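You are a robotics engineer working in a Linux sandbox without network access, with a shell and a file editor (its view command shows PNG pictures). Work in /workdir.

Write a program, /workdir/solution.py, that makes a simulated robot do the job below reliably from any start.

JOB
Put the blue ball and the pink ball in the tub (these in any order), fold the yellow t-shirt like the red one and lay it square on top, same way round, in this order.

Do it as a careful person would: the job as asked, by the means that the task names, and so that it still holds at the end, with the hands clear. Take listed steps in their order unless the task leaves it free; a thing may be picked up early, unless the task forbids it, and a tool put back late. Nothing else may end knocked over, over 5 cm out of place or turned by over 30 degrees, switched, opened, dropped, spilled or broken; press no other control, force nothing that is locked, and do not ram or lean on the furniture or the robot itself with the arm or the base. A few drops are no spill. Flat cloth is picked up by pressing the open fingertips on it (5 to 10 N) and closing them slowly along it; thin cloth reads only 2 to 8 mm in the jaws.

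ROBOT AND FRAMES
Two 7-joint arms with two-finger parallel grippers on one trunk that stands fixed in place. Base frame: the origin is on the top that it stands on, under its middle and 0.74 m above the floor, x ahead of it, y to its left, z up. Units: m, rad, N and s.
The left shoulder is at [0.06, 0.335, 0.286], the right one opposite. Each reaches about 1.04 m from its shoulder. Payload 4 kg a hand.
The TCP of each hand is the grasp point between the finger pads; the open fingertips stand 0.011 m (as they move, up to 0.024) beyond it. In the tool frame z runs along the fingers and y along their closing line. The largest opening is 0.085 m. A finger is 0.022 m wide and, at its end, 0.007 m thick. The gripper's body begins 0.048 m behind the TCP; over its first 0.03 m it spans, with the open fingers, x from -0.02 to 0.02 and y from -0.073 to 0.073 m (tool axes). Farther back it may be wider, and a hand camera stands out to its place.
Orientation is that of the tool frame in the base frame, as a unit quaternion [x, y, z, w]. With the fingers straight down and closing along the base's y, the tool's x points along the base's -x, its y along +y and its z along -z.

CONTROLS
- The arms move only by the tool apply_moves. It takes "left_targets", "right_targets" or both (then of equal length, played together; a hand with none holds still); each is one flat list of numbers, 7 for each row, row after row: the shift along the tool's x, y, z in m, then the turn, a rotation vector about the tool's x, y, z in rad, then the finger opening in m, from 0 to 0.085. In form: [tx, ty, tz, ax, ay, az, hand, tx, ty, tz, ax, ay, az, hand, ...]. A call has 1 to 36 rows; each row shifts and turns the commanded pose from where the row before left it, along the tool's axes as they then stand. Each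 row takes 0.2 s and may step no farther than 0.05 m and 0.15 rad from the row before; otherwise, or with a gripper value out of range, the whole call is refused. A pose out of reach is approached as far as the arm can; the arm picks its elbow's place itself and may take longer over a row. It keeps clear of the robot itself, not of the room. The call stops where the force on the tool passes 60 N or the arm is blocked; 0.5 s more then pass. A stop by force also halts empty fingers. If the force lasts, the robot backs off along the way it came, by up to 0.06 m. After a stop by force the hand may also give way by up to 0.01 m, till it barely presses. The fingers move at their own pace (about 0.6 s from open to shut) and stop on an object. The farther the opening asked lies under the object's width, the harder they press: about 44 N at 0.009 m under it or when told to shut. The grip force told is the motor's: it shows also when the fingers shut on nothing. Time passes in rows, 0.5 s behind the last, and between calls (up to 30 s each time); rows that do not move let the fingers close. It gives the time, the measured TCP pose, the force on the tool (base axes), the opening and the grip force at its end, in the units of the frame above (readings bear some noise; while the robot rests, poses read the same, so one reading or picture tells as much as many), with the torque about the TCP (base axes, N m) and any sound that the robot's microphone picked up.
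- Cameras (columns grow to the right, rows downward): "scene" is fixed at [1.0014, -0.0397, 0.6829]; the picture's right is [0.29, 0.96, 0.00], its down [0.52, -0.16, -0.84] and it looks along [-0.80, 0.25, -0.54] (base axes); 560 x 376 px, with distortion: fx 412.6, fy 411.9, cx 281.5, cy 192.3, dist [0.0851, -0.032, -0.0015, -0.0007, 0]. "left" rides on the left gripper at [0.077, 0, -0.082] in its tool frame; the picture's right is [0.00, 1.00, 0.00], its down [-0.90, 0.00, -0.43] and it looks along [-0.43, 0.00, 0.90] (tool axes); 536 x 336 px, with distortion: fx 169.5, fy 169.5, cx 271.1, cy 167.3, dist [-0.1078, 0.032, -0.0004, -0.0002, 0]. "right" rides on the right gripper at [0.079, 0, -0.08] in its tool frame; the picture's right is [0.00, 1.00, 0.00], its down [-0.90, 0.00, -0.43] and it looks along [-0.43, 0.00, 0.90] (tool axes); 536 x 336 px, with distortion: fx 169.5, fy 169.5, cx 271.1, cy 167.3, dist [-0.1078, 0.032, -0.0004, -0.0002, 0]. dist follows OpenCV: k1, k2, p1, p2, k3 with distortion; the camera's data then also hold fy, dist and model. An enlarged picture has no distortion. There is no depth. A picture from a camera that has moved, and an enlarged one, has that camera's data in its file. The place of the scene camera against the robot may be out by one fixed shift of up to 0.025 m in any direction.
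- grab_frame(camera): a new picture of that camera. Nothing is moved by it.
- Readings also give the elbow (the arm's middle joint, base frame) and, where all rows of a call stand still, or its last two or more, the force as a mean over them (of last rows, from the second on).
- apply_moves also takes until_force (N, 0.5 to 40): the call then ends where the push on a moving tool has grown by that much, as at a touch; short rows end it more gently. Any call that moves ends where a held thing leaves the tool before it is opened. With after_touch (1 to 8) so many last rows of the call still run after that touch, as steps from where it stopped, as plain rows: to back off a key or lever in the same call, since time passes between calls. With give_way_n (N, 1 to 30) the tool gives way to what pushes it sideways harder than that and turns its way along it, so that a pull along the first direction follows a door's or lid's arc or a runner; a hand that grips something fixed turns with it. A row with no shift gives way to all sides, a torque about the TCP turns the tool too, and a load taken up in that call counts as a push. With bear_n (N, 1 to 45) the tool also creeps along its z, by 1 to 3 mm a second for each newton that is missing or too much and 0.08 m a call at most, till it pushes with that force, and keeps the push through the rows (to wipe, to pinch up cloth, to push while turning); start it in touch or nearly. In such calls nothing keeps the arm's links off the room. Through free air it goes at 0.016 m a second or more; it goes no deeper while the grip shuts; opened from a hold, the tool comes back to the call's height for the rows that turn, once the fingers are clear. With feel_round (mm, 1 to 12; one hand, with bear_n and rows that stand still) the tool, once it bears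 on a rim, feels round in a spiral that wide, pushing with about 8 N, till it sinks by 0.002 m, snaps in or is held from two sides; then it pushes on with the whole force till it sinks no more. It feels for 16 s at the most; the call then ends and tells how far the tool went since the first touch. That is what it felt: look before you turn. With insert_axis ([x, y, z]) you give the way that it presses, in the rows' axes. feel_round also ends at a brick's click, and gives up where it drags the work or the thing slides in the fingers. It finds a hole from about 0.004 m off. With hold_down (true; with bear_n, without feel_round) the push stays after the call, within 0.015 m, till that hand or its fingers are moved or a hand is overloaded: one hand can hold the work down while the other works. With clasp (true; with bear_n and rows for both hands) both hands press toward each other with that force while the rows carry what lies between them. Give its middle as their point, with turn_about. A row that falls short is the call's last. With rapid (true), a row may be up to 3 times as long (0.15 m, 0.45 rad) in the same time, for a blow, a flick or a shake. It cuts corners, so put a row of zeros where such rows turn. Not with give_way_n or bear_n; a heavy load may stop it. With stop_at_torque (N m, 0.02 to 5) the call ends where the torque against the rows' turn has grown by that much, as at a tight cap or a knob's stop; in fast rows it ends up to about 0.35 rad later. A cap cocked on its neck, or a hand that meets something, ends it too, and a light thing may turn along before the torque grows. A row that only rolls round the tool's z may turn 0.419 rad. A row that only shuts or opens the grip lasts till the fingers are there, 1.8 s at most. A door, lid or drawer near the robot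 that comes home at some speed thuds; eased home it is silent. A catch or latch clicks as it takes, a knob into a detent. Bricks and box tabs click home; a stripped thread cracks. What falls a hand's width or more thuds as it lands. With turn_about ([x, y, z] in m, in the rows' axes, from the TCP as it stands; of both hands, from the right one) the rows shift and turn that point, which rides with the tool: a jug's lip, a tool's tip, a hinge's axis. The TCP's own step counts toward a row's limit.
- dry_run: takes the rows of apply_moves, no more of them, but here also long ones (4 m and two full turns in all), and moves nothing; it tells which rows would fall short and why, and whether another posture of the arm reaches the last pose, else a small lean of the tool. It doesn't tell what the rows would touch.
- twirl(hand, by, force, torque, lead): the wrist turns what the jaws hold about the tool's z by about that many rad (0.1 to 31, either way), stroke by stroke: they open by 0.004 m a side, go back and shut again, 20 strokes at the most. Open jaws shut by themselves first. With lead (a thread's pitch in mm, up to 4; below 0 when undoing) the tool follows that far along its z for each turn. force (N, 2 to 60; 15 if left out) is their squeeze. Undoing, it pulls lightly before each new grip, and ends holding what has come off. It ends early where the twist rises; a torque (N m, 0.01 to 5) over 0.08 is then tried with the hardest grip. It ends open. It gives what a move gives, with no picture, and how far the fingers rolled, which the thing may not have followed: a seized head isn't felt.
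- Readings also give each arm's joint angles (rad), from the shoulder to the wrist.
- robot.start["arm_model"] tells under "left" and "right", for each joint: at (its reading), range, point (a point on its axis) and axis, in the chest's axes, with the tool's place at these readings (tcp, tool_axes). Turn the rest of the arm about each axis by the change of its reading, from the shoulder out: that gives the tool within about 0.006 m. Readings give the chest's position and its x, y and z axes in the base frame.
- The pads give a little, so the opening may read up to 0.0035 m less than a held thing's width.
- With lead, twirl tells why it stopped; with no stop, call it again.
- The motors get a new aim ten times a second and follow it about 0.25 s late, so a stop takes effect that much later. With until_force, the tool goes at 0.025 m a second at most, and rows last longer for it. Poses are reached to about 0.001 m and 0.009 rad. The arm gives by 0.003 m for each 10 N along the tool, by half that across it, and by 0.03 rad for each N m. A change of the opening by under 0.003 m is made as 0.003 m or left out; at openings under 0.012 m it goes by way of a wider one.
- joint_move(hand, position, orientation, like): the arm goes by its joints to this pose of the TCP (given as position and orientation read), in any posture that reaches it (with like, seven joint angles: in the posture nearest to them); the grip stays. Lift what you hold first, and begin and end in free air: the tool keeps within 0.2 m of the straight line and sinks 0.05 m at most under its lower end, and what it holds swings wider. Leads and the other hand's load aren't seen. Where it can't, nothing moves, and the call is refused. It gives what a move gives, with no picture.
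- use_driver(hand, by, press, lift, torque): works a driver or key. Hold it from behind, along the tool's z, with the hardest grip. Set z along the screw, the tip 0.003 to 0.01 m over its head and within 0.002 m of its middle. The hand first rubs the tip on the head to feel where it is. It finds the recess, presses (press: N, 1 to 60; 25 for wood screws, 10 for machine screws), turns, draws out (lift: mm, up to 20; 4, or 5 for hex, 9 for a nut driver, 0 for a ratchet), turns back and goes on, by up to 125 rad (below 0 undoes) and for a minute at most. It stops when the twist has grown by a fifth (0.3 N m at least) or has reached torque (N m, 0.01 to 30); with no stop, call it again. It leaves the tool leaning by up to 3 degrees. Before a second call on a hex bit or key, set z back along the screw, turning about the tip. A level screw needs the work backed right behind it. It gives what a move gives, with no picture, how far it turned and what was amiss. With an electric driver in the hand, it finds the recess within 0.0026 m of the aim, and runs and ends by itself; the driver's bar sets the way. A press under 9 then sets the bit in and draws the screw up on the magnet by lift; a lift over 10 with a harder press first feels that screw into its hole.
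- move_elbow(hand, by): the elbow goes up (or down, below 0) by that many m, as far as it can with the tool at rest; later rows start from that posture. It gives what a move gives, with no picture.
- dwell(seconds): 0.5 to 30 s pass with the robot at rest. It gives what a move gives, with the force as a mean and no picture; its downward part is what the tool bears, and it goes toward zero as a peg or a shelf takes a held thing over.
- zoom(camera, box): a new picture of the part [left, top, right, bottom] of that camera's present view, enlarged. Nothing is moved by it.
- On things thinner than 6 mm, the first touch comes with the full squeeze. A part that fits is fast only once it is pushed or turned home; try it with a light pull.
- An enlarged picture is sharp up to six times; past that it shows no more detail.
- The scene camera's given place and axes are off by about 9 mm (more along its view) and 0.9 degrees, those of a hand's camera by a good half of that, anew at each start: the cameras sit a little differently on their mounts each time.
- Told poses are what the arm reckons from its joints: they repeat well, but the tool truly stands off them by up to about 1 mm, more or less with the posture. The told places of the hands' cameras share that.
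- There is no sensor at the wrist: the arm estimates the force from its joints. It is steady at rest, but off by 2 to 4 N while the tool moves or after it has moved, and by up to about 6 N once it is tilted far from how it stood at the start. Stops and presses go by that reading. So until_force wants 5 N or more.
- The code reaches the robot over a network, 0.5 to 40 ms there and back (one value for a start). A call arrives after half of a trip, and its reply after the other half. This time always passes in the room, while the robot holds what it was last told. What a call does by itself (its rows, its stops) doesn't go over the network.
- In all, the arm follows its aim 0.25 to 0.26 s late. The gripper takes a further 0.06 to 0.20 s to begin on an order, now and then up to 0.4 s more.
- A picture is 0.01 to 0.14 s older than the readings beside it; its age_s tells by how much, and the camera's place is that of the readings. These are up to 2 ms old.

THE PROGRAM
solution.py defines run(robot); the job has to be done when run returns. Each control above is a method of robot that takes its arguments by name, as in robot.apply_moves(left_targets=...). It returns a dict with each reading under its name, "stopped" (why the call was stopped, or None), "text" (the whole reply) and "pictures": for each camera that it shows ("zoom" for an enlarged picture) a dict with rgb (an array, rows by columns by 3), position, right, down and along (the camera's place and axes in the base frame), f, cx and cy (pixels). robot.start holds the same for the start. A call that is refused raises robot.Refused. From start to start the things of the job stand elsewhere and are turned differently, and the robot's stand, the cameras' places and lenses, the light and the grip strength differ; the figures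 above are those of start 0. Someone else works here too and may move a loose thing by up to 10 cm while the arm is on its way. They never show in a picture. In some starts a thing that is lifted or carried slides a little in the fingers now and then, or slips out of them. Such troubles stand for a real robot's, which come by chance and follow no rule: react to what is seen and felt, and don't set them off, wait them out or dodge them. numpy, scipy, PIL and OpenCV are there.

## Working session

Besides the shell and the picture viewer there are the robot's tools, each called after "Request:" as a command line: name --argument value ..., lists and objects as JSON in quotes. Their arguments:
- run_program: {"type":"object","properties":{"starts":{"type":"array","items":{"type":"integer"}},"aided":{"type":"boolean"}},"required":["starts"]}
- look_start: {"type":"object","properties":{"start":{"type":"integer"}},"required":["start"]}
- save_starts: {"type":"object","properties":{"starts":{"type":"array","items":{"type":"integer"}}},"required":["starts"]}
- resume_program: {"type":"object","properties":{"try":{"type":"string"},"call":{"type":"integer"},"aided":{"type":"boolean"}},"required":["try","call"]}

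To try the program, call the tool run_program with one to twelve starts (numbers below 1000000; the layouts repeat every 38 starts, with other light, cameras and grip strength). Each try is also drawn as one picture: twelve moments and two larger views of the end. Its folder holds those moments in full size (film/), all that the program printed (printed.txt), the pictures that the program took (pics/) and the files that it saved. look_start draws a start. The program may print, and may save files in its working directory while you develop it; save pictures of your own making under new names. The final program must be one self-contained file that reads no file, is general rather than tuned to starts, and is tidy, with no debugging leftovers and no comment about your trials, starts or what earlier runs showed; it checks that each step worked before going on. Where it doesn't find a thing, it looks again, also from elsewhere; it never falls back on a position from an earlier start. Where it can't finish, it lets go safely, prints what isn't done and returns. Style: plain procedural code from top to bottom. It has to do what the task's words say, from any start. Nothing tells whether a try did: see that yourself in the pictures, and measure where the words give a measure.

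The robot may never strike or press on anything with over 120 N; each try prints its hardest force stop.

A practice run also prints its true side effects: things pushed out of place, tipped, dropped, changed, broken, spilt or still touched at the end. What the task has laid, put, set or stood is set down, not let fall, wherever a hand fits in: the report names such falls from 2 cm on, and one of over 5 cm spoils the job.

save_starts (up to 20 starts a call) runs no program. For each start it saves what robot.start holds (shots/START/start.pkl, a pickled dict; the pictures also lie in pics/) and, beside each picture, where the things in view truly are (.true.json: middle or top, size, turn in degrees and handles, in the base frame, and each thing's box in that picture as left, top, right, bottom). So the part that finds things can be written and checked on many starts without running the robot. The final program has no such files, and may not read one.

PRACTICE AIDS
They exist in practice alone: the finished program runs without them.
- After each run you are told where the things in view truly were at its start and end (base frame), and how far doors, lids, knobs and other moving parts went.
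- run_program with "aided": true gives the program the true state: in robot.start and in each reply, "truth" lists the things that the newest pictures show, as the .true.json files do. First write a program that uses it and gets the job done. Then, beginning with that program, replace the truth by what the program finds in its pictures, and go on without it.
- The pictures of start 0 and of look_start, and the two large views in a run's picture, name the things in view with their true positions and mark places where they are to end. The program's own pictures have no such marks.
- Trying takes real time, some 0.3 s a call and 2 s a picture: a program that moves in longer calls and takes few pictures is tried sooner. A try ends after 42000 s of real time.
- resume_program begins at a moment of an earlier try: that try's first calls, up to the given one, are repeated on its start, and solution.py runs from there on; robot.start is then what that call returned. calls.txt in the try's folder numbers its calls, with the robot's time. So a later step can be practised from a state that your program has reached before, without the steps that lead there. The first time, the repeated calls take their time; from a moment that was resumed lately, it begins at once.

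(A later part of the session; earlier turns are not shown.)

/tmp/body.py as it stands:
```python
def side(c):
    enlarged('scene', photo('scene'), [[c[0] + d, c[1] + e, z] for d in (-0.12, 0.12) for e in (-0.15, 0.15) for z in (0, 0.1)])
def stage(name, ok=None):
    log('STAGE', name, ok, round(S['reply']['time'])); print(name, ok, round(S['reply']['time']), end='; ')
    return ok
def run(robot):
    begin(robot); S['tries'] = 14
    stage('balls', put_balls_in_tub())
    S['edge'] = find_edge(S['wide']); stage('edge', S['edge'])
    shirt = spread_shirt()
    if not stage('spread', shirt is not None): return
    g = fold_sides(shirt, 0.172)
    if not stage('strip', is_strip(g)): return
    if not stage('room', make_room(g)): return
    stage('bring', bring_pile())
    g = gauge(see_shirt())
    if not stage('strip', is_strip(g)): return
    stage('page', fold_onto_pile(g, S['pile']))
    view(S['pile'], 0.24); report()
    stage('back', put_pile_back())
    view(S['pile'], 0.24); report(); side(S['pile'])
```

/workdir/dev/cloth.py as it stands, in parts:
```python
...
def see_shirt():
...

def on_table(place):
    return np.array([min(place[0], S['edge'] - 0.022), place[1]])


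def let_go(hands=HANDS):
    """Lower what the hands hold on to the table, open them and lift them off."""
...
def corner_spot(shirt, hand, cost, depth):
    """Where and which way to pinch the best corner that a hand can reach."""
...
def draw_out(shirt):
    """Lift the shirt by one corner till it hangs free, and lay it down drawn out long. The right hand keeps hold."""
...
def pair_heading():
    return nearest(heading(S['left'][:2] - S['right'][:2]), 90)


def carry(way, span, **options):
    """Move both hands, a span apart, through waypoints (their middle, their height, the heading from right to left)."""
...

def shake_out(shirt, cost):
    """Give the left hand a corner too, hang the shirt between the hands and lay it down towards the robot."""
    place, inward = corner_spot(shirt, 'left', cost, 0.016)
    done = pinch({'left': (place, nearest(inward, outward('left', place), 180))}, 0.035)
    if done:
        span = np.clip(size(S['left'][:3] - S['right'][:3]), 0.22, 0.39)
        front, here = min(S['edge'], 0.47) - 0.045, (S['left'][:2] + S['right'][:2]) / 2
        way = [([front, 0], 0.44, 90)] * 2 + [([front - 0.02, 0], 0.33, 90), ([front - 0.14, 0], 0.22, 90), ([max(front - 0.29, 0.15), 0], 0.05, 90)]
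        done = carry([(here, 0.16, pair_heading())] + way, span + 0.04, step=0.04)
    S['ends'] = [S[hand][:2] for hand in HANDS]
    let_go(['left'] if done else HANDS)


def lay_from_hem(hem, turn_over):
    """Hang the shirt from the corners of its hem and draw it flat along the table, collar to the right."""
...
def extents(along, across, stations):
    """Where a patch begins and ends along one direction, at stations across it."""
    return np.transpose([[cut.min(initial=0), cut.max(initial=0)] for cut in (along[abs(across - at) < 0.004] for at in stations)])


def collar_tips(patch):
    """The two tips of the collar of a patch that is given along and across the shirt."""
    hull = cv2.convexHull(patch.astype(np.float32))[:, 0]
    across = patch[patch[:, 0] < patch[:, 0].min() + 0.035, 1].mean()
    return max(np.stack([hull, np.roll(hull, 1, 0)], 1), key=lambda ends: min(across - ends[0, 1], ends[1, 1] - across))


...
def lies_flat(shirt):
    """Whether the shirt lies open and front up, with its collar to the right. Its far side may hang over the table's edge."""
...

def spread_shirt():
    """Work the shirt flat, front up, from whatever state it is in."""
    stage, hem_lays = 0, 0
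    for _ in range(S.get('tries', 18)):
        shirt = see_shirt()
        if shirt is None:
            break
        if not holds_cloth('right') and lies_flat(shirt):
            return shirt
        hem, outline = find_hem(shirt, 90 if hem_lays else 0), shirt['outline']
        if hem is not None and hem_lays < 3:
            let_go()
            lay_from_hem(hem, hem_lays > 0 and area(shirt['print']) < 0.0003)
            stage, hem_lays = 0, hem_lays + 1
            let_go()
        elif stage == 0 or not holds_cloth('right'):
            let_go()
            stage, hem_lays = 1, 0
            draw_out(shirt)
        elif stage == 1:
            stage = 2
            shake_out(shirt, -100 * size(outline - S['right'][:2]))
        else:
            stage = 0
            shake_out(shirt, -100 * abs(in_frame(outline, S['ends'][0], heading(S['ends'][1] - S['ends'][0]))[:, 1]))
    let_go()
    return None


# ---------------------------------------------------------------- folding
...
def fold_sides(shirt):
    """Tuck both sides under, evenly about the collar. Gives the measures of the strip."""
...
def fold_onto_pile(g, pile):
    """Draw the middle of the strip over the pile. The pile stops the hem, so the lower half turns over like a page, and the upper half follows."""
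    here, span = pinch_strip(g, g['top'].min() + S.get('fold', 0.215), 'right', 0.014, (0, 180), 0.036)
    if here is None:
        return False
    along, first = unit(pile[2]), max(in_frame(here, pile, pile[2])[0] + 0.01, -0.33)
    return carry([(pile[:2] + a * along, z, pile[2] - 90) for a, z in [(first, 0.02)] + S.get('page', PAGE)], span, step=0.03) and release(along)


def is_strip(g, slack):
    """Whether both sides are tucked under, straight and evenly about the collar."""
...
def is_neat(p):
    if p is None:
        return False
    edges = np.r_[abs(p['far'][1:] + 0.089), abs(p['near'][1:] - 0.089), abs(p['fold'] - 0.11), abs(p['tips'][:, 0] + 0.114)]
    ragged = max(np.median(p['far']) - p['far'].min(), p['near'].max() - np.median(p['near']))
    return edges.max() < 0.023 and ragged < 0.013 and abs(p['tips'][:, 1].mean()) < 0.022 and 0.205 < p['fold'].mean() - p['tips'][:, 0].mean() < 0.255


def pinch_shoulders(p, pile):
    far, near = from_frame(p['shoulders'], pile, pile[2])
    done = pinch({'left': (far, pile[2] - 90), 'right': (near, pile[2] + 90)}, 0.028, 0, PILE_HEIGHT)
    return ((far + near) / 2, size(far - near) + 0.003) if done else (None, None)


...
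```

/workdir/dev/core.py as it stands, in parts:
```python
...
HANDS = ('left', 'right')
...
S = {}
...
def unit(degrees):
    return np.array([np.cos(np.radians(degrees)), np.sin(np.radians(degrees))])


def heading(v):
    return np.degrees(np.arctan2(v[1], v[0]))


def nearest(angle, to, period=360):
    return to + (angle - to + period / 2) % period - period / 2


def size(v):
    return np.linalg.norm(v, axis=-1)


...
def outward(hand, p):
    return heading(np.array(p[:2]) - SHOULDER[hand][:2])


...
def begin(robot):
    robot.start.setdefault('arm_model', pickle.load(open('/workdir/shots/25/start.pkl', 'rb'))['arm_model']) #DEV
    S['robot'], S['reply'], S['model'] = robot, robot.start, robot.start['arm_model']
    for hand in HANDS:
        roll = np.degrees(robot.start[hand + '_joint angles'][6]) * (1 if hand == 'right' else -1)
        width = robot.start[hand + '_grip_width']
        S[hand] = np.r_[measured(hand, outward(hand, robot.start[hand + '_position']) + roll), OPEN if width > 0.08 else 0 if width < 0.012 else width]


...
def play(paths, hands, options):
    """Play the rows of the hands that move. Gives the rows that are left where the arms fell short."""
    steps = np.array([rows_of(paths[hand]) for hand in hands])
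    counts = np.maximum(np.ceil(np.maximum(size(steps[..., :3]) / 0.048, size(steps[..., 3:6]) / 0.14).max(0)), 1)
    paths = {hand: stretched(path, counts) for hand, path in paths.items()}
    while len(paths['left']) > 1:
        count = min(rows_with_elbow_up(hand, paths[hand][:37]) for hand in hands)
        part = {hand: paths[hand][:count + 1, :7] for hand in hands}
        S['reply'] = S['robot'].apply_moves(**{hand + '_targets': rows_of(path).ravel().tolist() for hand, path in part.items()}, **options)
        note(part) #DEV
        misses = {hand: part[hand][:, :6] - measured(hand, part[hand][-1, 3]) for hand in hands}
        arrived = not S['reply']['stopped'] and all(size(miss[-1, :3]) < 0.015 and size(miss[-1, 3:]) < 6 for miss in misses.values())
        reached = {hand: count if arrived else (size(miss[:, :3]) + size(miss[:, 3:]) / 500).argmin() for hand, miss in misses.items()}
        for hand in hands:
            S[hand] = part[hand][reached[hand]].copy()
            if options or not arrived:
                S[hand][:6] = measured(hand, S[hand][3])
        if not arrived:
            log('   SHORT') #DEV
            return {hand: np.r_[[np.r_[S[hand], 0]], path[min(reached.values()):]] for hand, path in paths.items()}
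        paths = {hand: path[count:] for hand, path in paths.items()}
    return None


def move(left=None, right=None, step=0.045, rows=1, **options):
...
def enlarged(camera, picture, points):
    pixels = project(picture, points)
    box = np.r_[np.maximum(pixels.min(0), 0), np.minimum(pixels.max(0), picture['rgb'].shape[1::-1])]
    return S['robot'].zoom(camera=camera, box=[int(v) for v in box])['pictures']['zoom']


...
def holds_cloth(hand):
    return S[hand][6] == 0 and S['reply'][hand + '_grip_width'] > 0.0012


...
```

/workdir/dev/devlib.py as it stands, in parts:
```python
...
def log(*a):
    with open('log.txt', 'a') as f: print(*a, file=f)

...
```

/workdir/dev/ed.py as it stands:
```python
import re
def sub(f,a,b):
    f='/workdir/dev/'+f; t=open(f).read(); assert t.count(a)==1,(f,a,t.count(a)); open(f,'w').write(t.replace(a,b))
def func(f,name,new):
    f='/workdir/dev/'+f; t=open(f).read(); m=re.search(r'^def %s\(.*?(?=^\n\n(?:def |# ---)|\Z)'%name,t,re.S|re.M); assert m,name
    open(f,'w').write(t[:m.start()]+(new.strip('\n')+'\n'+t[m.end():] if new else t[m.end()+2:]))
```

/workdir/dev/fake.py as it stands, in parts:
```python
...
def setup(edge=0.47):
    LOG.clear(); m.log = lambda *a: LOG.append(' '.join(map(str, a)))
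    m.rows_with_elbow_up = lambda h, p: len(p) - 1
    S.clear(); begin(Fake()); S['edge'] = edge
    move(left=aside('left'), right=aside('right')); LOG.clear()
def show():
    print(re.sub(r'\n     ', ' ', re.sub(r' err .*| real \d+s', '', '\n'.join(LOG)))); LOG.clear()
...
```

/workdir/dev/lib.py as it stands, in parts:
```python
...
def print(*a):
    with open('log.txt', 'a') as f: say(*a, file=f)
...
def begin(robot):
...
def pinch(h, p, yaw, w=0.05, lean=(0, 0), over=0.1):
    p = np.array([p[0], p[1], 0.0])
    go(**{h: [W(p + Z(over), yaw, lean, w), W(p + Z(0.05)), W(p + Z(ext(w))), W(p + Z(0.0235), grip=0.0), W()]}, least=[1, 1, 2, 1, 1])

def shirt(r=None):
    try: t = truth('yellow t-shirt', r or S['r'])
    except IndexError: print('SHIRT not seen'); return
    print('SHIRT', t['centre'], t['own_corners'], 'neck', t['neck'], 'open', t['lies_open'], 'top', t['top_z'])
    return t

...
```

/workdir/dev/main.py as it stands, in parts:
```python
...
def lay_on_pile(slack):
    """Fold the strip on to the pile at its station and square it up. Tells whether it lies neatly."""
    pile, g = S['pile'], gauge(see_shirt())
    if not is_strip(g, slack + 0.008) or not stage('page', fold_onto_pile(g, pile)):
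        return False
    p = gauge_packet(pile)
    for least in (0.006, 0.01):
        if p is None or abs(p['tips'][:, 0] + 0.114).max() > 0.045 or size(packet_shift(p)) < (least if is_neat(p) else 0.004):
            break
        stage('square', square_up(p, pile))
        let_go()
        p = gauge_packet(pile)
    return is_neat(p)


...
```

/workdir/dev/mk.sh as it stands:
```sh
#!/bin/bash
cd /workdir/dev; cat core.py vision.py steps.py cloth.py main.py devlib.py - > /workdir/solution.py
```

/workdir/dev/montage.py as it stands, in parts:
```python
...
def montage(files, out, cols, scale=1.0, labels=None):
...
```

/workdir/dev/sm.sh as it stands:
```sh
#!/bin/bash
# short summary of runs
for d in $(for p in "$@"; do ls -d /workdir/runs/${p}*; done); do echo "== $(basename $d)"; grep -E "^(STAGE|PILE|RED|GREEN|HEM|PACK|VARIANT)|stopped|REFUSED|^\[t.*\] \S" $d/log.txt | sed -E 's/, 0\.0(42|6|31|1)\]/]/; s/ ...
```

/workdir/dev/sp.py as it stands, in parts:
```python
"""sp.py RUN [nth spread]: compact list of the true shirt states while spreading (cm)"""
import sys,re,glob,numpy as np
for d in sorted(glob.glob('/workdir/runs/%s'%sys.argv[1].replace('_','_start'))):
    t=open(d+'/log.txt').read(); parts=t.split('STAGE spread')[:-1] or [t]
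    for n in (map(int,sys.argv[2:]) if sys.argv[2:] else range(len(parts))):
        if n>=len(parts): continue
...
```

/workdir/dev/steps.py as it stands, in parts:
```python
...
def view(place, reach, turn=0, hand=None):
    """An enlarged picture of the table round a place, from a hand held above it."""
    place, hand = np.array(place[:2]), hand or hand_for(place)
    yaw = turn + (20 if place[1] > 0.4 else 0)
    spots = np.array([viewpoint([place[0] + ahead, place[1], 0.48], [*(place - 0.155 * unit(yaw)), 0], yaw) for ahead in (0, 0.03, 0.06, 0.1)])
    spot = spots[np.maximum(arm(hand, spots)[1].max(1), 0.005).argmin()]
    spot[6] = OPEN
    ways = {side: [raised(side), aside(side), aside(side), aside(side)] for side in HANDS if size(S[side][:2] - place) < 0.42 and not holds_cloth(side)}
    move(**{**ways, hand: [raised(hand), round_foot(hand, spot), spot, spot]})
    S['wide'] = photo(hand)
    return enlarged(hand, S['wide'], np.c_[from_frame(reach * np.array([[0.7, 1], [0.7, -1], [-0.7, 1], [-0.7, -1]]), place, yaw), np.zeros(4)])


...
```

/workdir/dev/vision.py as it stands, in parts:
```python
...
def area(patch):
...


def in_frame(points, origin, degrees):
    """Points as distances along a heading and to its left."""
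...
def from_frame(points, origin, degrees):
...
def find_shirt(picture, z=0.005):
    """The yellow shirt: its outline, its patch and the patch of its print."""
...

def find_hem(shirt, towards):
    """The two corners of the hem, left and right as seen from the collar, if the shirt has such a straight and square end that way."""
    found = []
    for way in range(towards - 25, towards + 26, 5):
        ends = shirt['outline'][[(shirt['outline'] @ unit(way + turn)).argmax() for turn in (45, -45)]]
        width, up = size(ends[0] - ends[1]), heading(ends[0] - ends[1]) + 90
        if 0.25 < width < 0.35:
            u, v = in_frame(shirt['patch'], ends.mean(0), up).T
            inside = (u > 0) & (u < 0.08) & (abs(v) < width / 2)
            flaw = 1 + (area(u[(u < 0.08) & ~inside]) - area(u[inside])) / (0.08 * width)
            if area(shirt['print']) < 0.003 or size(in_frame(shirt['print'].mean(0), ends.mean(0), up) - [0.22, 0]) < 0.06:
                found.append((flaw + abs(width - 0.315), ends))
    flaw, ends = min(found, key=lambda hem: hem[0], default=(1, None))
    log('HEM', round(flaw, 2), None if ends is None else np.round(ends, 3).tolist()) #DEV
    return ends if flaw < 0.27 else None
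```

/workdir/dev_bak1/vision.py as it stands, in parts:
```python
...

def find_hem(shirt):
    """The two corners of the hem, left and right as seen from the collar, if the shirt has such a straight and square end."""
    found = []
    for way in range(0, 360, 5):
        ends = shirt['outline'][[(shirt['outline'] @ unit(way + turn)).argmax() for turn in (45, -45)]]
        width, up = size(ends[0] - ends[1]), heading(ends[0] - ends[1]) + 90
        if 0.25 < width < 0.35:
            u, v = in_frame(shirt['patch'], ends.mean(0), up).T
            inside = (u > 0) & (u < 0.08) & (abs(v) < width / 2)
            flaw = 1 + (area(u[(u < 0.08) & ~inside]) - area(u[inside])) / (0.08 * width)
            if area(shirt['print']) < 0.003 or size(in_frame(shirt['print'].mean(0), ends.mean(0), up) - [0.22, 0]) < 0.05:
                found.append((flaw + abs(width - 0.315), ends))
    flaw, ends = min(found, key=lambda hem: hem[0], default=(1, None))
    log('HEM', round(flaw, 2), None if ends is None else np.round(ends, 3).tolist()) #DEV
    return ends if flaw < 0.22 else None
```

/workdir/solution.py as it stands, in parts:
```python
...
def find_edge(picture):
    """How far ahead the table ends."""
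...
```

```bash
cd /workdir && rm -rf dev_bak4 && cp -r dev dev_bak4 && cd dev && python - <<'E'
from ed import *
sub('steps.py',"""    return enlarged(hand, S['wide'], np.c_[from_frame(reach * np.array([[0.7, 1], [0.7, -1], [-0.7, 1], [-0.7, -1]]), place, yaw), np.zeros(4)])
""","""    picture = enlarged(hand, S['wide'], np.c_[from_frame(reach * np.array([[0.7, 1], [0.7, -1], [-0.7, 1], [-0.7, -1]]), place, yaw), np.zeros(4)])
    return {**picture, 'position': np.r_[from_frame(-S['offset'].get(hand, np.zeros(2)), picture['position'], yaw), picture['position'][2]]}
""")
sub('core.py',"S['robot'], S['reply'], S['model'] = robot, robot.start, robot.start['arm_model']","S.update(robot=robot, reply=robot.start, model=robot.start['arm_model'], offset={})")
sub('cloth.py','''def on_table(place):''','''def calibrate(hand, place):
    """Find by how much a hand's camera is off: the shirt's print seems to move when the camera is turned round above it."""
    turns = outward(hand, place) + np.array([75, -75]) * (1 if hand == 'right' else -1)
    shirts = [find_shirt(view(place, 0.24, turn, hand)) for turn in turns]
    if all(shirt is not None and area(shirt['print']) > 0.003 for shirt in shirts):
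        first, second = (shirt['print'].mean(0) for shirt in shirts)
        offset = np.linalg.solve(np.stack([unit(turns + a) @ [1, -1] for a in (0, 90)], 1), first - second)
        log('CAL', hand, np.round(first, 4), np.round(second, 4), np.round(offset, 4), [round(area(shirt['print']), 4) for shirt in shirts]) #DEV
        if size(offset) < 0.025:
            S['offset'][hand] = offset


def on_table(place):''')
func('cloth.py','gauge','''
def gauge(shirt, first=-0.11, far_side=0.0):
    """Measure a shirt that lies front up, collar to the right. Its print marks the middle, and its sides the way to the hem."""
    if shirt is None or area(shirt['print']) < 0.003:
        return None
    way = 90
    for _ in range(3):
        g = {'frame': (shirt['print'].mean(0), way), 'across': np.linspace(-0.09, 0.09, 13)}
        u, v = in_frame(shirt['patch'], *g['frame']).T
        g['top'], g['hem'] = extents(u, v, g['across'])
        g['neck'] = collar_tips(np.c_[u, v])[:, 1].mean()
        g['along'] = np.linspace(first, np.median(g['hem']) - 0.03, 12)
        g['far'], g['near'] = extents(v, u, g['along'])
        side = g['near'] + far_side * (g['far'] - g['near'])
        way += np.clip(np.degrees(np.median((side[6:] - side[:6]) / (g['along'][6] - g['along'][0] + 1e-9))), -15, 15)
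    log('GAUGE', np.round(g['frame'][0], 3), round(g['frame'][1]), 'neck', round(g['neck'] * 1000), *(f"{k} {' '.join(map(str, abs(np.round(g[k][::2] * 1000).astype(int))))} |" for k in ('hem', 'top', 'near', 'far'))) #DEV
    return g
''')
sub('cloth.py',"""        return None
    return gauge(see_shirt())
""","""        return None
    return gauge(see_shirt(), far_side=0.5)
""")
sub('main.py',"pile, g = S['pile'], gauge(see_shirt())","pile, g = S['pile'], gauge(see_shirt(), far_side=0.5)")
sub('cloth.py',"g['top'].min() + S.get('fold', 0.215)","S.get('fold', 0.025)")
E
grep -E "^(PACK|REL|STAGE (page|square|neat))" /workdir/runs/053_start{1,3,4,6,8}/log.txt | sed 's/.*start//; s/.log.txt//; s/, /,/g' | grep -v "REL box" | cut -c1-250; for s in 1 3 4 6 8; do grep -E "^(GAUGE|STAGE)" /workdir/runs/053_start$s/log.txt | grep -A1 "STAGE bring" | grep GAUGE; done
```

```text
1:STAGE page True 589
1:PACK tips -119 -3 -97 95 | shoulders -100 -27 -73 92 | fold 103 107 107 105 107 | far -95 -105 -107 -105 -101 -97 -93 -89 -87 | near 111 107 103 101 97 95 95 93 93 | [-0.    -0.045] False
1:REL centre [9,9,54] corners [[-74,-85,50],[-82,-1,49],[-29,13,52],[-8,68,55]] neck [-103,40,48]
1:STAGE square True 614
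1:PACK tips -115 -53 -117 51 | shoulders -91 -71 -93 63 | fold 101 103 105 97 95 | far -97 -107 -107 -105 -103 -99 -93 -89 -87 | near 85 85 81 77 83 85 87 95 81 | [-0.    -0.009] True
1:REL centre [2,-2,56] corners [[-71,-87,43],[-83,-1,48],[-31,13,53],[-35,46,65]] neck [-108,-6,43]
1:STAGE neat True 625
1:REL centre [2,-2,55] corners [[-72,-88,43],[-84,0,48],[-32,13,53],[-36,46,65]] neck [-109,-4,43]
3:STAGE page True 298
3:PACK tips -101 -30 -83 86 | shoulders -80 -54 -58 93 | fold 121 121 125 123 127 | far -78 -80 -84 -84 -84 -84 -84 -84 -82 | near 108 112 108 104 100 100 100 96 96 | [-0.02  -0.014] False
3:REL centre [25,7,55] corners [[-76,-30,53],[-77,47,47],[-15,-9,48],[-4,45,54]] neck [-80,27,53]
3:STAGE square True 328
3:PACK tips -109 -32 -105 72 | shoulders -86 -66 -81 80 | fold 107 101 107 113 111 | far -92 -92 -90 -90 -90 -88 -88 -90 -94 | near 102 102 100 98 100 98 98 96 96 | [-0.    -0.008] True
3:REL centre [12,2,55] corners [[-74,-30,47],[-78,52,46],[-16,-10,46],[-25,36,54]] neck [-94,15,43]
3:STAGE neat True 338
3:REL centre [12,4,55] corners [[-74,-28,47],[-77,54,45],[-16,-8,46],[-24,37,54]] neck [-95,16,43]
4:STAGE page True 306
4:PACK tips -131 -51 -131 45 | shoulders -107 -67 -107 69 | fold 97 111 111 115 113 | far -87 -87 -87 -85 -85 -85 -85 -85 -83 | near 95 99 105 103 103 99 99 97 95 | [-0.     0.009] True
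4:REL centre [0,10,54] corners [[-71,-7,44],[-53,54,48],[-41,-16,51],[-48,28,54]] neck [-124,-4,25]
4:STAGE square False 330
4:PACK tips -127 -39 -119 53 | shoulders -104 -53 -94 60 | fold 133 137 135 137 121 | far -83 -83 -85 -83 -83 -85 -91 -93 -95 | near 87 91 93 95 95 95 93 89 87 | [-0.006  0.   ] False
4:REL centre [-30,20,51] corners [[-80,-5,44],[-66,61,44],[-58,-6,50],[-80,38,53]] neck [-160,8,2]
4:STAGE square False 363
4:PACK tips -131 -33 -121 57 | shoulders -109 -51 -97 60 | fold 133 137 135 137 121 | far -83 -83 -85 -85 -87 -89 -93 -95 -97 | near 87 93 93 95 93 93 93 89 85 | [-0.004 -0.002] False
4:REL centre [-32,19,50] corners [[-80,-5,44],[-66,61,44],[-59,-6,50],[-81,38,52]] neck [-164,13,2]
4:STAGE neat False 374
4:REL centre [-32,-685,7] corners [[125,-876,2],[165,-579,5],[-53,-433,18],[-126,-892,13]] neck [-24,-679,8]
6:STAGE page True 754
6:PACK tips -125 -41 -121 53 | shoulders -102 -57 -96 71 | fold 83 83 105 97 105 | far -77 -77 -77 -77 -75 -75 -71 -77 -71 | near 97 105 107 107 105 103 99 97 97 | [-0.     0.006] False
6:REL centre [-3,16,56] corners [[-103,-69,44],[-76,45,50],[-54,68,53],[-34,20,61]] neck [-122,8,36]
6:STAGE square True 792
6:PACK tips -115 -53 -115 59 | shoulders -91 -59 -91 81 | fold 81 105 107 97 99 | far -79 -77 -77 -73 -75 -73 -77 -81 -51 | near 99 105 107 107 105 103 99 99 97 | [-0.     0.002] False
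6:REL centre [-8,16,55] corners [[-103,-71,43],[-79,45,48],[-55,68,54],[-38,20,62]] neck [-121,12,29]
6:STAGE neat False 803
6:REL centre [-117,-642,8] corners [[3,-790,2],[44,-523,2],[-156,-421,12],[-222,-813,10]] neck [-85,-646,6]
8:STAGE page True 298
8:PACK tips -109 -42 -109 60 | shoulders -85 -62 -85 82 | fold 103 105 107 107 99 | far -82 -84 -84 -82 -80 -84 -84 -84 -84 | near 100 100 100 98 96 96 96 94 94 | [-0.    -0.004] True
8:REL centre [5,12,55] corners [[-77,-36,45],[-89,45,48],[-33,26,57],[-23,15,54]] neck [-101,7,43]
8:STAGE neat True 309
8:REL centre [5,12,55] corners [[-77,-36,45],[-87,45,48],[-32,25,57],[-22,16,54]] neck [-102,6,43]
GAUGE [ 0.296 -0.173] 83 neck -8 hem 244 242 240 241 240 243 0 | top 172 187 178 174 184 185 0 | near 72 75 78 77 76 76 | far 88 89 92 96 98 99 |
GAUGE [ 0.292 -0.177] 88 neck 5 hem 238 238 241 245 253 252 0 | top 178 183 176 171 174 183 0 | near 82 82 78 80 80 82 | far 90 90 96 100 102 102 |
GAUGE [ 0.292 -0.17 ] 88 neck -7 hem 0 239 235 232 231 226 221 | top 150 179 172 171 181 182 61 | near 84 85 87 86 86 85 | far 85 81 82 82 81 79 |
GAUGE [ 0.283 -0.187] 89 neck -9 hem 253 244 240 239 235 228 0 | top 157 172 164 163 177 178 0 | near 75 74 77 78 77 78 | far 89 90 91 94 95 100 |
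GAUGE [ 0.31  -0.188] 84 neck 3 hem 233 235 234 229 230 231 224 | top 163 178 178 173 179 185 178 | near 90 93 95 95 94 91 | far 84 83 84 85 87 88 |
```

```bash
cd /workdir/dev && cat body.py; for s in 0 1 3 4 6 8; do grep "STAGE edge" ../runs/053_start$s/log.txt; t=$(grep -m1 "STAGE strip" ../runs/053_start$s/log.txt | awk '{print $4}'); awk -v t=$t '$4=="zoom" && $2>t-1 && $2<t+0.6' ../runs/053_start$s/calls.txt;  t=$(grep -m1 "STAGE spread" ../runs/053_start$s/log.txt | awk '{print $4}'); awk -v t=$t '$4=="zoom" && $2>t-1 && $2<t+0.6' ../runs/053_start$s/calls.txt; done; cat top.py; cd /workdir; python - <<'E'
import pickle,sys
sys.path.insert(0,'.')
from solution import *
print({k:(lambda e: e and round(float(e),2))(find_edge(pickle.load(open(f'shots/{k}/start.pkl','rb'))['pictures']['right'])) for k in range(38)})
E
```

```text
S0 = dict(tuck=[(0.03, 0.06), (0.09, 0.125), (0.15, 0.14), (0.15, 0.14), (0.06, 0.052), (-0.015, 0.025), (-0.025, 0.012)], fold=0.222,
          lay=[(-0.105, 0.25)] * 4 + [(-0.105, 0.19), (-0.04, 0.135), (0.03, 0.07), (0.085, 0.022)])
def run(robot):
    begin(robot); S.update(S0)
    print('balls', put_balls_in_tub())
    S['edge'] = find_edge(S['wide'])
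    s = spread_shirt()
    if s is None: return
    g = fold_sides(s, 0.176)
    if g is None: return
    if not bring_pile_forward(): return
    print(lay_on_pile(g, S['pile']))
    view(S['pile'], 0.25); shirt()
    enlarged('scene', photo('scene'), [[*S['pile'][:2] + d, z] for d in (-0.15, 0.15) for z in (0, 0.1)])
    way = route(S['pile'], S['tub'], lambda b: size((b[..., :3] - S['home'][:3]) * [1, 1, 0.002]) < 0.012)
    slide_pile(way, PILE_HEIGHT + 0.012)
    view(S['home'], 0.25); shirt()
STAGE edge 0.422 56
81 199.8 s zoom
66 156.3 s zoom
STAGE edge 0.47400000000000003 47
76 197.2 s zoom
64 155.4 s zoom
STAGE edge 0.47600000000000003 49
71 179.5 s zoom
57 136.5 s zoom
STAGE edge 0.47600000000000003 54
74 201.1 s zoom
60 159.4 s zoom
STAGE edge 0.466 54
73 202.3 s zoom
61 160.2 s zoom
STAGE edge 0.464 55
81 211.4 s zoom
69 170.1 s zoom
import sys, json, glob; sys.path.insert(0,'/workdir/dev')
from core import *
from montage import *
def loadpic(f):
    j = json.load(open(f[:-4] + '.json')); j = {k: (np.array(v) if isinstance(v, list) else v) for k, v in j.items()}
    j['rgb'] = cv2.imread(f)[..., ::-1].copy(); return j
def topview(pic, x0,x1,y0,y1,res,z=0):
    xs=np.arange(x0,x1,res); ys=np.arange(y0,y1,res)
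    X,Y=np.meshgrid(xs,ys,indexing='ij')
    uv=project(pic,np.stack([X,Y,np.full_like(X,z)],-1)).astype(np.float32)
    return cv2.remap(pic['rgb'],uv[...,0],uv[...,1],cv2.INTER_LINEAR)[...,::-1].copy()
def grid(im,x0,x1,y0,y1,res,d=0.1):
    o=im.copy()
    for x in np.arange(np.ceil(x0/d-1e-6)*d,x1,d):
        r=int(round((x-x0)/res)); cv2.line(o,(0,r),(im.shape[1],r),(255,0,0) if abs(x)>1e-6 else (0,0,255),1)
    for y in np.arange(np.ceil(y0/d-1e-6)*d,y1,d):
        r=int(round((y-y0)/res)); cv2.line(o,(r,0),(r,im.shape[0]),(255,0,0) if abs(y)>1e-6 else (0,0,255),1)
    return cv2.addWeighted(o,0.35,im,0.65,0)
if __name__ == '__main__':
    # top.py RUN pattern from z x0 x1 y0 y1
    a = sys.argv[1:] + [None] * 9
    d = sorted(glob.glob('/workdir/runs/*'))[-1] if a[0] == '-' else glob.glob('/workdir/runs/%s*' % a[0])[0]
    fs = [f for f in sorted(glob.glob(d + '/pics/*%s*.png' % a[1])) if int(f.split('/')[-1][:3]) >= int(a[2] or 0)]
    box = [float(v) for v in a[4:8]] if a[4] else [0.0, 0.55, -0.3, 0.3]
    montage([grid(topview(loadpic(f), *box, 0.001, float(a[3] or 0.003)), *box, 0.001) for f in fs], '/workdir/view/a.png', 3, 1, [f.split('/')[-1] for f in fs])
{0: 0.42, 1: 0.47, 2: 0.33, 3: 0.47, 4: 0.51, 5: 0.37, 6: 0.47, 7: 0.38, 8: 0.47, 9: 0.47, 10: 0.33, 11: 0.47, 12: 0.48, 13: 0.47, 14: 0.47, 15: 0.47, 16: 0.47, 17: 0.47, 18: 0.47, 19: None, 20: 0.47, 21: 0.37, 22: 0.47, 23: 0.42, 24: 0.41, 25: 0.47, 26: 0.41, 27: 0.42, 28: 0.48, 29: 0.47, 30: 0.42, 31: 0.46, 32: 0.48, 33: 0.47, 34: 0.47, 35: 0.46, 36: 0.47, 37: 0.42}
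```

```bash
cd /workdir/dev && python - <<'E'
from ed import *
sub('cloth.py',"S.get('fold', 0.025)","S.get('fold', 0.03)")
sub('main.py',"for least in (0.006, 0.01):","for _ in range(2):")
sub('main.py',"(least if is_neat(p) else 0.004)","(0.012 if is_neat(p) else 0.004)")
sub('cloth.py',"far, near = from_frame(p['shoulders'], pile, pile[2])","far, near = from_frame(np.maximum(p['shoulders'], [-0.088, -1]), pile, pile[2])")
func('cloth.py','shake_out','''
def shake_out(shirt, costs):
    """Give the hands that are free a corner each, hang the shirt between the hands and lay it down towards the robot."""
    spots = {hand: corner_spot(shirt, hand, cost, 0.016) for hand, cost in costs.items()}
    log('ACT', *(f"{hand[0]}{np.round(place * 100).astype(int)}" for hand, (place, _) in spots.items())) #DEV
    done = pinch({hand: (place, nearest(inward, outward(hand, place), 180)) for hand, (place, inward) in spots.items()}, 0.035)
    if done:
        span = np.clip(size(S['left'][:3] - S['right'][:3]), 0.22, 0.39)
        front, here = min(S['edge'], 0.47) - 0.045, (S['left'][:2] + S['right'][:2]) / 2
        way = [([front, 0], 0.44, 90)] * 2 + [([front - 0.02, 0], 0.33, 90), ([front - 0.14, 0], 0.22, 90), ([max(front - 0.29, 0.15), 0], 0.05, 90)]
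        done = carry([(here, 0.16, pair_heading())] + way, span + 0.04, step=0.04)
    S['ends'] = np.array([S[hand][:2] for hand in HANDS])
    let_go(['left'] if done else HANDS)


def take_lowest_corner(shirt):
    """Shake the shirt out again, with the corner that hung lowest in the hand that was nearer to it. That leads to a sleeve in each hand."""
    left, right = S['ends']
    cost = -100 * abs(in_frame(shirt['outline'], left, heading(right - left))[:, 1])
    lowest = shirt['outline'][cost.argmin()]
    if size(lowest - left) < size(lowest - right) + 0.02:
        shake_out(shirt, {'left': cost})
    else:
        let_go()
        shake_out(shirt, {'left': 100 * size(shirt['outline'] - left), 'right': cost})
''')
func('cloth.py','spread_shirt','''
def spread_shirt():
    """Work the shirt flat, front up, from whatever state it is in."""
    shakes, hem_lays = 0, 0
    for _ in range(S.get('tries', 24)):
        shirt = see_shirt()
        if shirt is None:
            break
        if not holds_cloth('right') and lies_flat(shirt):
            return shirt
        hem = find_hem(shirt)
        if hem is not None and hem_lays < 3:
            let_go()
            lay_from_hem(hem, hem_lays > 0 and area(shirt['print']) < 0.0003)
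            hem_lays += 1
            let_go()
        elif shakes == 5 or not holds_cloth('right'):
            let_go()
            shakes, hem_lays = 0, 0
            draw_out(shirt)
        elif shakes == 0:
            shakes += 1
            shake_out(shirt, {'left': -100 * size(shirt['outline'] - S['right'][:2])})
        else:
            shakes += 1
            take_lowest_corner(shirt)
    let_go()
    return None
''')
func('vision.py','find_hem','''
def find_hem(shirt):
    """The two corners of the hem, left and right as seen from the collar, if the shirt has such a straight and square end."""
    found = []
    for way in range(0, 360, 5) if area(shirt['patch']) > min(0.075, 0.28 * (S['edge'] - 0.13)) else ():
        ends = shirt['outline'][[(shirt['outline'] @ unit(way + turn)).argmax() for turn in (45, -45)]]
        width, up = size(ends[0] - ends[1]), heading(ends[0] - ends[1]) + 90
        if 0.24 < width < 0.35:
            u, v = in_frame(shirt['patch'], ends.mean(0), up).T
            inside = (u > 0) & (u < 0.08) & (abs(v) < width / 2)
            flaw = 1 + (area(u[(u < 0.08) & ~inside]) - area(u[inside])) / (0.08 * width) + 3 * max(abs(v.mean()) - 0.01, 0)
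            if area(shirt['print']) < 0.003 or size(in_frame(shirt['print'].mean(0), ends.mean(0), up) - [0.22, 0]) < 0.06:
                found.append((flaw + abs(width - 0.315), ends))
    flaw, ends = min(found, key=lambda hem: hem[0], default=(1, None))
    log('HEM', f"{flaw:.2f}/{area(shirt['patch']):.3f}", None if ends is None else np.round(ends, 3).tolist()) #DEV
    return ends if flaw < 0.27 else None
''')
E
cat > /tmp/b.py <<'E'
def run(robot):
    begin(robot); see_shirt(); S['edge'] = find_edge(S['wide']); stage('edge', S['edge']); S['tries'] = 12
    s = see_shirt()
    for hand in ('right', 'left'): calibrate(hand, s['print'].mean(0))
    for _ in range(2):
        s = spread_shirt()
        if not stage('spread', s is not None): return
        stage('strip', is_strip(fold_sides(s), 0)); let_go()
S['edge'] = 0.47
E
./mk.sh < /tmp/b.py; cd /workdir; python - <<'E'
import sys; sys.path.insert(0,'dev')
from fake import *
for p in ([0.27,0.0],[0.31,0.02],[0.25,-0.01]):
    setup()
    for hand in ('right','left'):
        for turn in outward(hand, p) + np.array([75, -75]) * (1 if hand == 'right' else -1): view(p,0.24,turn,hand)
    show()
E
```

```text
[t=12.4 n=27 strain 0.000@0]  R [0.313, -0.046, 0.366] yaw 133 lean [-5.0, 6.0]
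[t=18.7 n=29 strain 0.000@0]  R [0.209, 0.019, 0.366] yaw -17 lean [7.0, -2.0]
[t=26.2 n=35 strain 0.000@0]  L [0.313, 0.046, 0.366] yaw -133 lean [-5.0, -6.0] R [0.36, -0.33, 0.286] yaw 0 lean [0.0, 0.0]
[t=32.5 n=29 strain 0.000@0]  L [0.209, -0.019, 0.366] yaw 17 lean [7.0, 2.0] R [0.36, -0.33, 0.286] yaw 0 lean [0.0, 0.0]
[t=12.0 n=25 strain 0.000@0]  L [0.36, 0.435, 0.286] yaw 0 lean [0.0, 0.0] R [0.351, -0.029, 0.366] yaw 130 lean [-5.0, 6.0]
[t=18.3 n=29 strain 0.000@0]  L [0.36, 0.435, 0.286] yaw 0 lean [0.0, 0.0] R [0.25, 0.042, 0.366] yaw -20 lean [7.0, -3.0]
[t=25.4 n=33 strain 0.000@0]  L [0.348, 0.071, 0.366] yaw -127 lean [-5.0, -6.0] R [0.36, -0.33, 0.286] yaw 0 lean [0.0, 0.0]
[t=31.7 n=29 strain 0.000@0]  L [0.252, -0.005, 0.366] yaw 23 lean [7.0, 3.0] R [0.36, -0.33, 0.286] yaw 0 lean [0.0, 0.0]
[t=12.4 n=27 strain 0.000@0]  R [0.295, -0.055, 0.366] yaw 135 lean [-5.0, 5.0]
[t=18.7 n=29 strain 0.000@0]  R [0.189, 0.007, 0.366] yaw -15 lean [7.0, -2.0]
[t=26.2 n=35 strain 0.000@0]  L [0.296, 0.034, 0.366] yaw -136 lean [-5.0, -5.0] R [0.36, -0.33, 0.286] yaw 0 lean [0.0, 0.0]
[t=32.5 n=29 strain 0.000@0]  L [0.188, -0.025, 0.366] yaw 14 lean [7.0, 2.0] R [0.36, -0.33, 0.286] yaw 0 lean [0.0, 0.0]
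```

Request:
resume_program --try "053_start1" --call 76 --aided true

```text
start 1: the program ran to its end; ended at 706 s after 180 calls; force stops 0; side effects: none; picture: runs/054_start1/film.png
truly, at the start (base frame, m): blue ball middle [0.381, 0.568, 0.024], turned 170.0 degrees; tub top [0.317, 0.729, 0.004], turned 67.0 degrees; pink ball middle [0.405, 0.388, 0.024], turned -47.0 degrees; yellow t-shirt middle [0.231, -0.059, 0.029], its own corners (two of the hem, then the upper outer ends) [[0.301, -0.031, 0.002], [0.271, -0.023, 0.001], [0.178, -0.091, 0.001], [0.315, 0.007, 0.002]], the middle of its top edge [0.298, -0.08, 0.036], 22% lying open; tub middle [0.317, 0.729, 0.015], turned 67.0 degrees; folded red t-shirt middle [0.082, 0.63, 0.031], turned 117.0 degrees; folded green t-shirt middle [0.075, 0.625, 0.01], turned 115.0 degrees
truly, at the end (base frame, m): blue ball middle [0.303, 0.697, 0.028], turned -137.0 degrees; tub top [0.317, 0.729, 0.004], turned 67.0 degrees; pink ball middle [0.33, 0.761, 0.028], turned 4.0 degrees; yellow t-shirt middle [0.281, 0.001, 0.011], its own corners (two of the hem, then the upper outer ends) [[0.309, 0.227, 0.002], [0.253, 0.22, 0.012], [0.299, -0.083, 0.009], [0.285, -0.103, 0.013]], the middle of its top edge [0.286, -0.194, 0.002], 49% lying open; tub middle [0.317, 0.729, 0.015], turned 67.0 degrees; folded red t-shirt middle [0.082, 0.63, 0.031], turned 117.0 degrees
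edge 0.47600000000000003 199; spread True 377; strip True 423; spread True 663; strip True 706;
```

```bash
cd /workdir; python dev/sp.py 054_1; grep -E "^(CAL|GAUGE|STRIP|STAGE)" runs/054_start1/log.txt | cut -c1-200; python dev/states.py 054 6 99 6 0.0026
```

```text
== 054_start1 0
H 32,23 26,23 S 26,-7 24,-10 N 24,-19 o .47 
H 32,23 26,23 S 26,-7 24,-10 N 24,-19 o .47 P hem 1.00/0.070 
H 33,-19 38,-31 S 26,-3 34,7 N 25,-2 o .34 hem 1.00/0.055 l[34  5] 
H 24,-9 18,-18 S 41,-9 12,21 N 32,14 o .62 hem 0.57/0.091 l[12 20] r[41 -9] 
H 38,15 39,-14 S 15,-22 17,24 N 25,0 o .62 hem 0.12/0.092 
H 13,20 42,20 S 46,-8 13,-11 N 29,-19 o .88 hem 0.08/0.134 
H 43,22 14,19 S 9,-10 46,-11 N 29,-15 o .84 P 
== 054_start1 1
H 32,22 20,19 S 24,-10 26,-8 N 28,-17 o .47 P hem 1.00/0.072 
H 44,-32 34,-24 S 25,-1 30,-5 N 28,-2 o .31 hem 1.00/0.048 l[30  1] 
H 16,-20 22,-11 S 10,18 12,11 N 13,16 o .36 hem 1.00/0.052 l[16 19] r[ 26 -14] 
H 24,-18 29,-14 S 23,16 21,14 N 12,17 o .43 hem 1.00/0.062 l[15 18] r[ 28 -13] 
H 21,-11 16,-19 S 21,11 25,19 N 11,18 o .43 hem 1.00/0.065 l[15 19] r[ 27 -12] 
H 15,-16 23,-13 S 18,8 25,15 N 18,20 o .29 hem 1.00/0.043 l[24 13] 
H 16,-17 22,-25 S 37,-1 19,16 N 26,16 o .58 hem 1.00/0.086 
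H 31,-5 25,1 S 33,1 45,-27 N 35,-23 o .38 hem 1.00/0.061 l[25  0] 
H 30,8 14,22 S 36,5 20,-18 N 27,-15 o .52 hem 0.42/0.077 l[36  5] 
H 43,-10 35,19 S 15,17 18,-14 N 20,-5 o .65 hem 0.16/0.095 
H 44,21 12,21 S 11,-7 45,-6 N 28,-19 o .88 P 
STAGE edge 0.47600000000000003 199
CAL right [ 0.2516 -0.0008] [ 0.2562 -0.006 ] [ 0.0035 -0.0011] [0.0043, 0.0043]
CAL left [ 0.252 -0.006] [ 0.2545 -0.003 ] [0.0019 0.0007] [0.0042, 0.0041]
GAUGE [ 0.253 -0.004] 92 neck 15 hem 234 232 235 238 239 235 0 | top 113 190 201 188 187 195 0 | near 57 64 61 64 63 62 | far 93 96 101 106 109 114 |
GAUGE [0.28 0.01] 91 neck -9 hem 219 220 220 216 215 211 209 | top 163 172 160 168 185 181 165 | near 152 156 153 157 153 156 | far 166 165 161 157 154 154 |
STAGE spread True 377
GAUGE [0.28 0.01] 91 neck -9 hem 219 220 220 216 215 211 209 | top 163 172 160 168 185 181 165 | near 152 156 153 157 153 156 | far 166 165 161 157 154 154 |
GAUGE [0.262 0.005] 91 neck 2 hem 231 228 226 223 218 219 209 | top 167 179 178 173 176 184 169 | near 95 90 74 67 82 94 | far 209 188 156 149 145 140 |
GAUGE [0.269 0.007] 91 neck -7 hem 217 232 226 223 219 222 207 | top 171 188 176 175 185 186 163 | near 92 89 80 76 89 96 | far 92 85 87 88 91 94 |
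STRIP [-0.015, -0.016, -0.012, -0.011, -0.008, -0.013, -0.024]
STAGE strip True 423
GAUGE [0.269 0.007] 99 neck 18 hem 222 219 221 222 228 218 0 | top 10 188 194 175 173 182 174 | near 81 71 68 74 74 74 | far 88 93 101 106 111 119 |
GAUGE [ 0.286 -0.003] 91 neck 1 hem 214 214 214 215 215 215 216 | top 182 194 190 185 189 195 178 | near 162 161 161 163 162 160 | far 160 161 159 155 156 154 |
STAGE spread True 663
GAUGE [ 0.286 -0.003] 91 neck 1 hem 214 214 214 215 215 215 216 | top 182 194 190 185 189 195 178 | near 162 161 161 163 162 160 | far 160 161 159 155 156 154 |
GAUGE [ 0.275 -0.003] 90 neck 3 hem 229 229 231 229 227 227 231 | top 177 189 187 181 185 193 177 | near 89 87 87 87 87 91 | far 187 177 157 155 149 145 |
GAUGE [ 0.279 -0.004] 90 neck -8 hem 236 234 228 224 238 233 191 | top 180 200 188 190 198 192 0 | near 82 86 85 87 85 86 | far 88 86 87 87 85 88 |
STRIP [-0.01, -0.022, -0.028, -0.015, -0.009, -0.019, -0.038]
STAGE strip True 706
```

View /workdir/view/a.png

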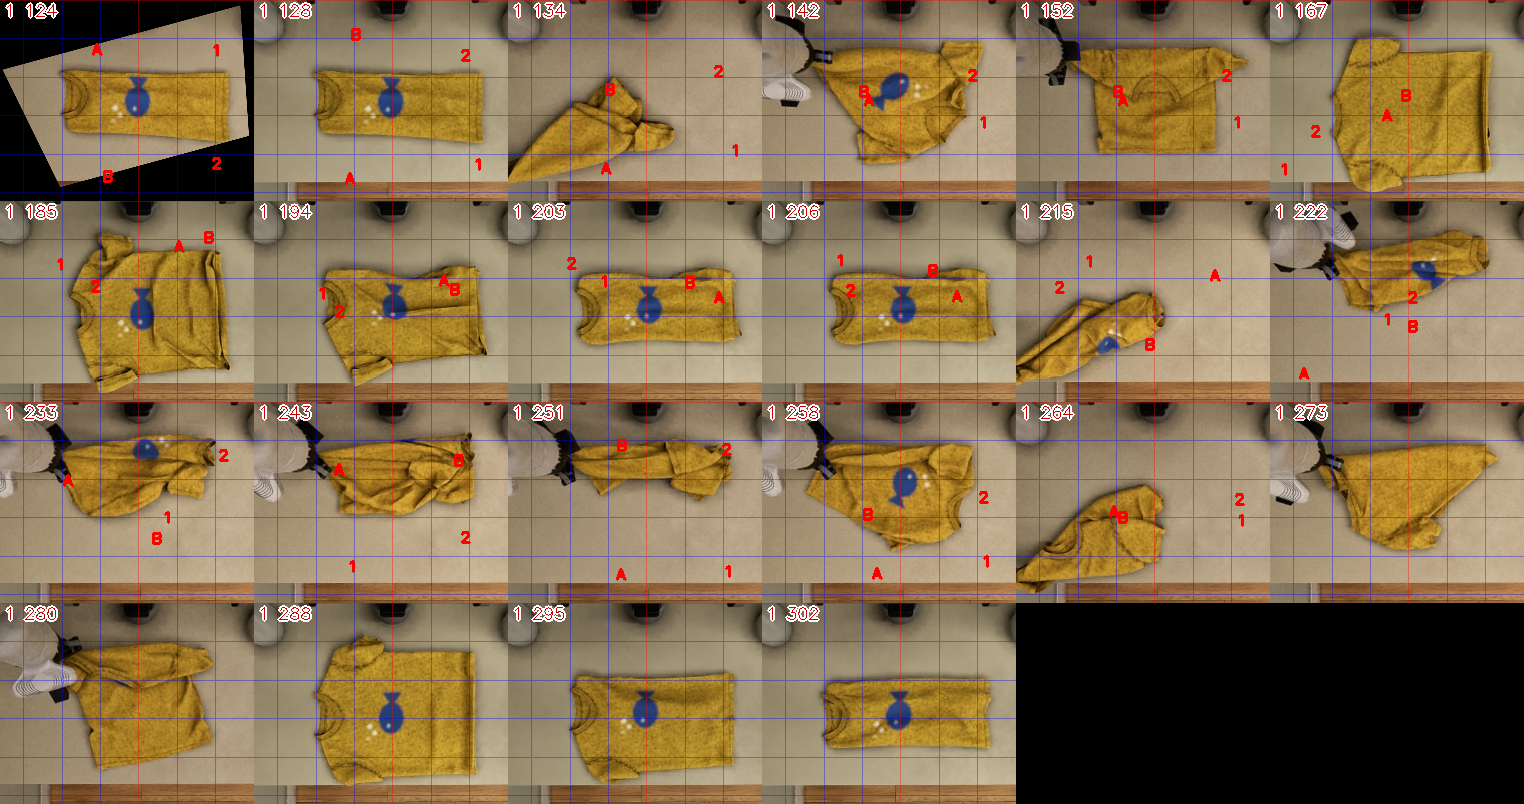

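```bash
cd /workdir; python dev/sp.py 042_2 0| head -12; python dev/sp.py 042_5 0; dev/sm.sh 042_start5 | cut -c1-900; python - <<'E'
import sys; sys.path.insert(0,'/workdir/dev')
from top import *
montage([cv2.imread(f'/workdir/shots/{k}/pics/000_{c}.png')[:336,:536] for k in (2,19) for c in ('scene','left','right')],'/workdir/view/a.png',3,1,['']*6)
E
```

```text
== 042_start2 0
H 26,-7 22,-6 S 12,-12 27,-3 N 25,-12 o .23 hem 1 
H 30,-2 29,12 S 18,5 29,-32 N 28,-17 o .39 hem 1 
H 10,5 16,23 S 26,11 14,-21 N 19,-14 o .4 hem 0.24 
H 29,-9v 20,-10 S 12,21 34,18v N 32,16v o .39 hem 1 
H 21,-11 28,-31 S 23,-2 28,-2 N 23,6 o .38 hem 1 
H 17,-7 14,-21 S 15,0 22,22 N 16,18 o .35 hem 1 
H 18,-4 13,-21 S 20,-6 15,23 N 7,14 o .34 hem 1 
H 34,-33v 41,-29v S 31,-32v 28,-32 N 29,-30v o .14 
H 34,-34v 41,-29v S 31,-32v 28,-32 N 29,-30v o .13 
H 34,-34v 41,-30v S 31,-32v 28,-32 N 29,-30v o .14 
== 042_start5 0
H 22,-6 19,-5 S 10,-12 23,-2 N 22,-11 o .23 hem 1 
H 32,-2 30,12 S 18,2 34,-32 N 31,-17 o .41 hem 1 
H 17,4 15,22 S 30,11 15,-21 N 23,-14 o .38 hem 0.32 
H 32,-14 30,15 S 12,21 15,-20 N 23,-1 o .48 hem 0.08 
H 39,23v 11,22 S 11,-9 38,-10v N 26,-19 o .79 P 
== 042_start5
balls True 49;edge 0.37400000000000005 49;HEM 1 None;HEM 1 None;HEM 0.32 [[0.302,0.12],[0.208,-0.18]];HEM 0.08 [[0.3,0.15],[0.324,-0.142]];spread True 149;strip True 185;room True 196;   JOINT REFUSED it found no way there; nothing moved [0.32,-0.4,0.0,2.16,-0.16,1.56,-0.87];   JOINT REFUSED it found no way there; nothing moved [0.2,-0.41,0.0,2.16,-0.16,1.59,-0.74];   JOINT REFUSED it found no way there; nothing moved [0.2,-0.41,0.0,2.16,-0.16,1.59,-0.74];   JOINT REFUSED it found no way there; nothing moved [0.25,-0.4,0.0,2.16,-0.14,1.59,-0.79];   JOINT REFUSED it found no way there; nothing moved [0.25,-0.4,0.0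,2.16,-0.14,1.59,-0.79];   JOINT REFUSED it found no way there; nothing moved [0.28,-0.4,0.0,2.16,-0.13,1.59,-0.82];   JOINT REFUSED it found no way there; nothing moved [0.28,-0.4,0.0,2.16,-0.13,1.59,-0.82];   JOINT REFUSED it found no way there; nothing moved [0.27,-0.39,0.0,2.
```

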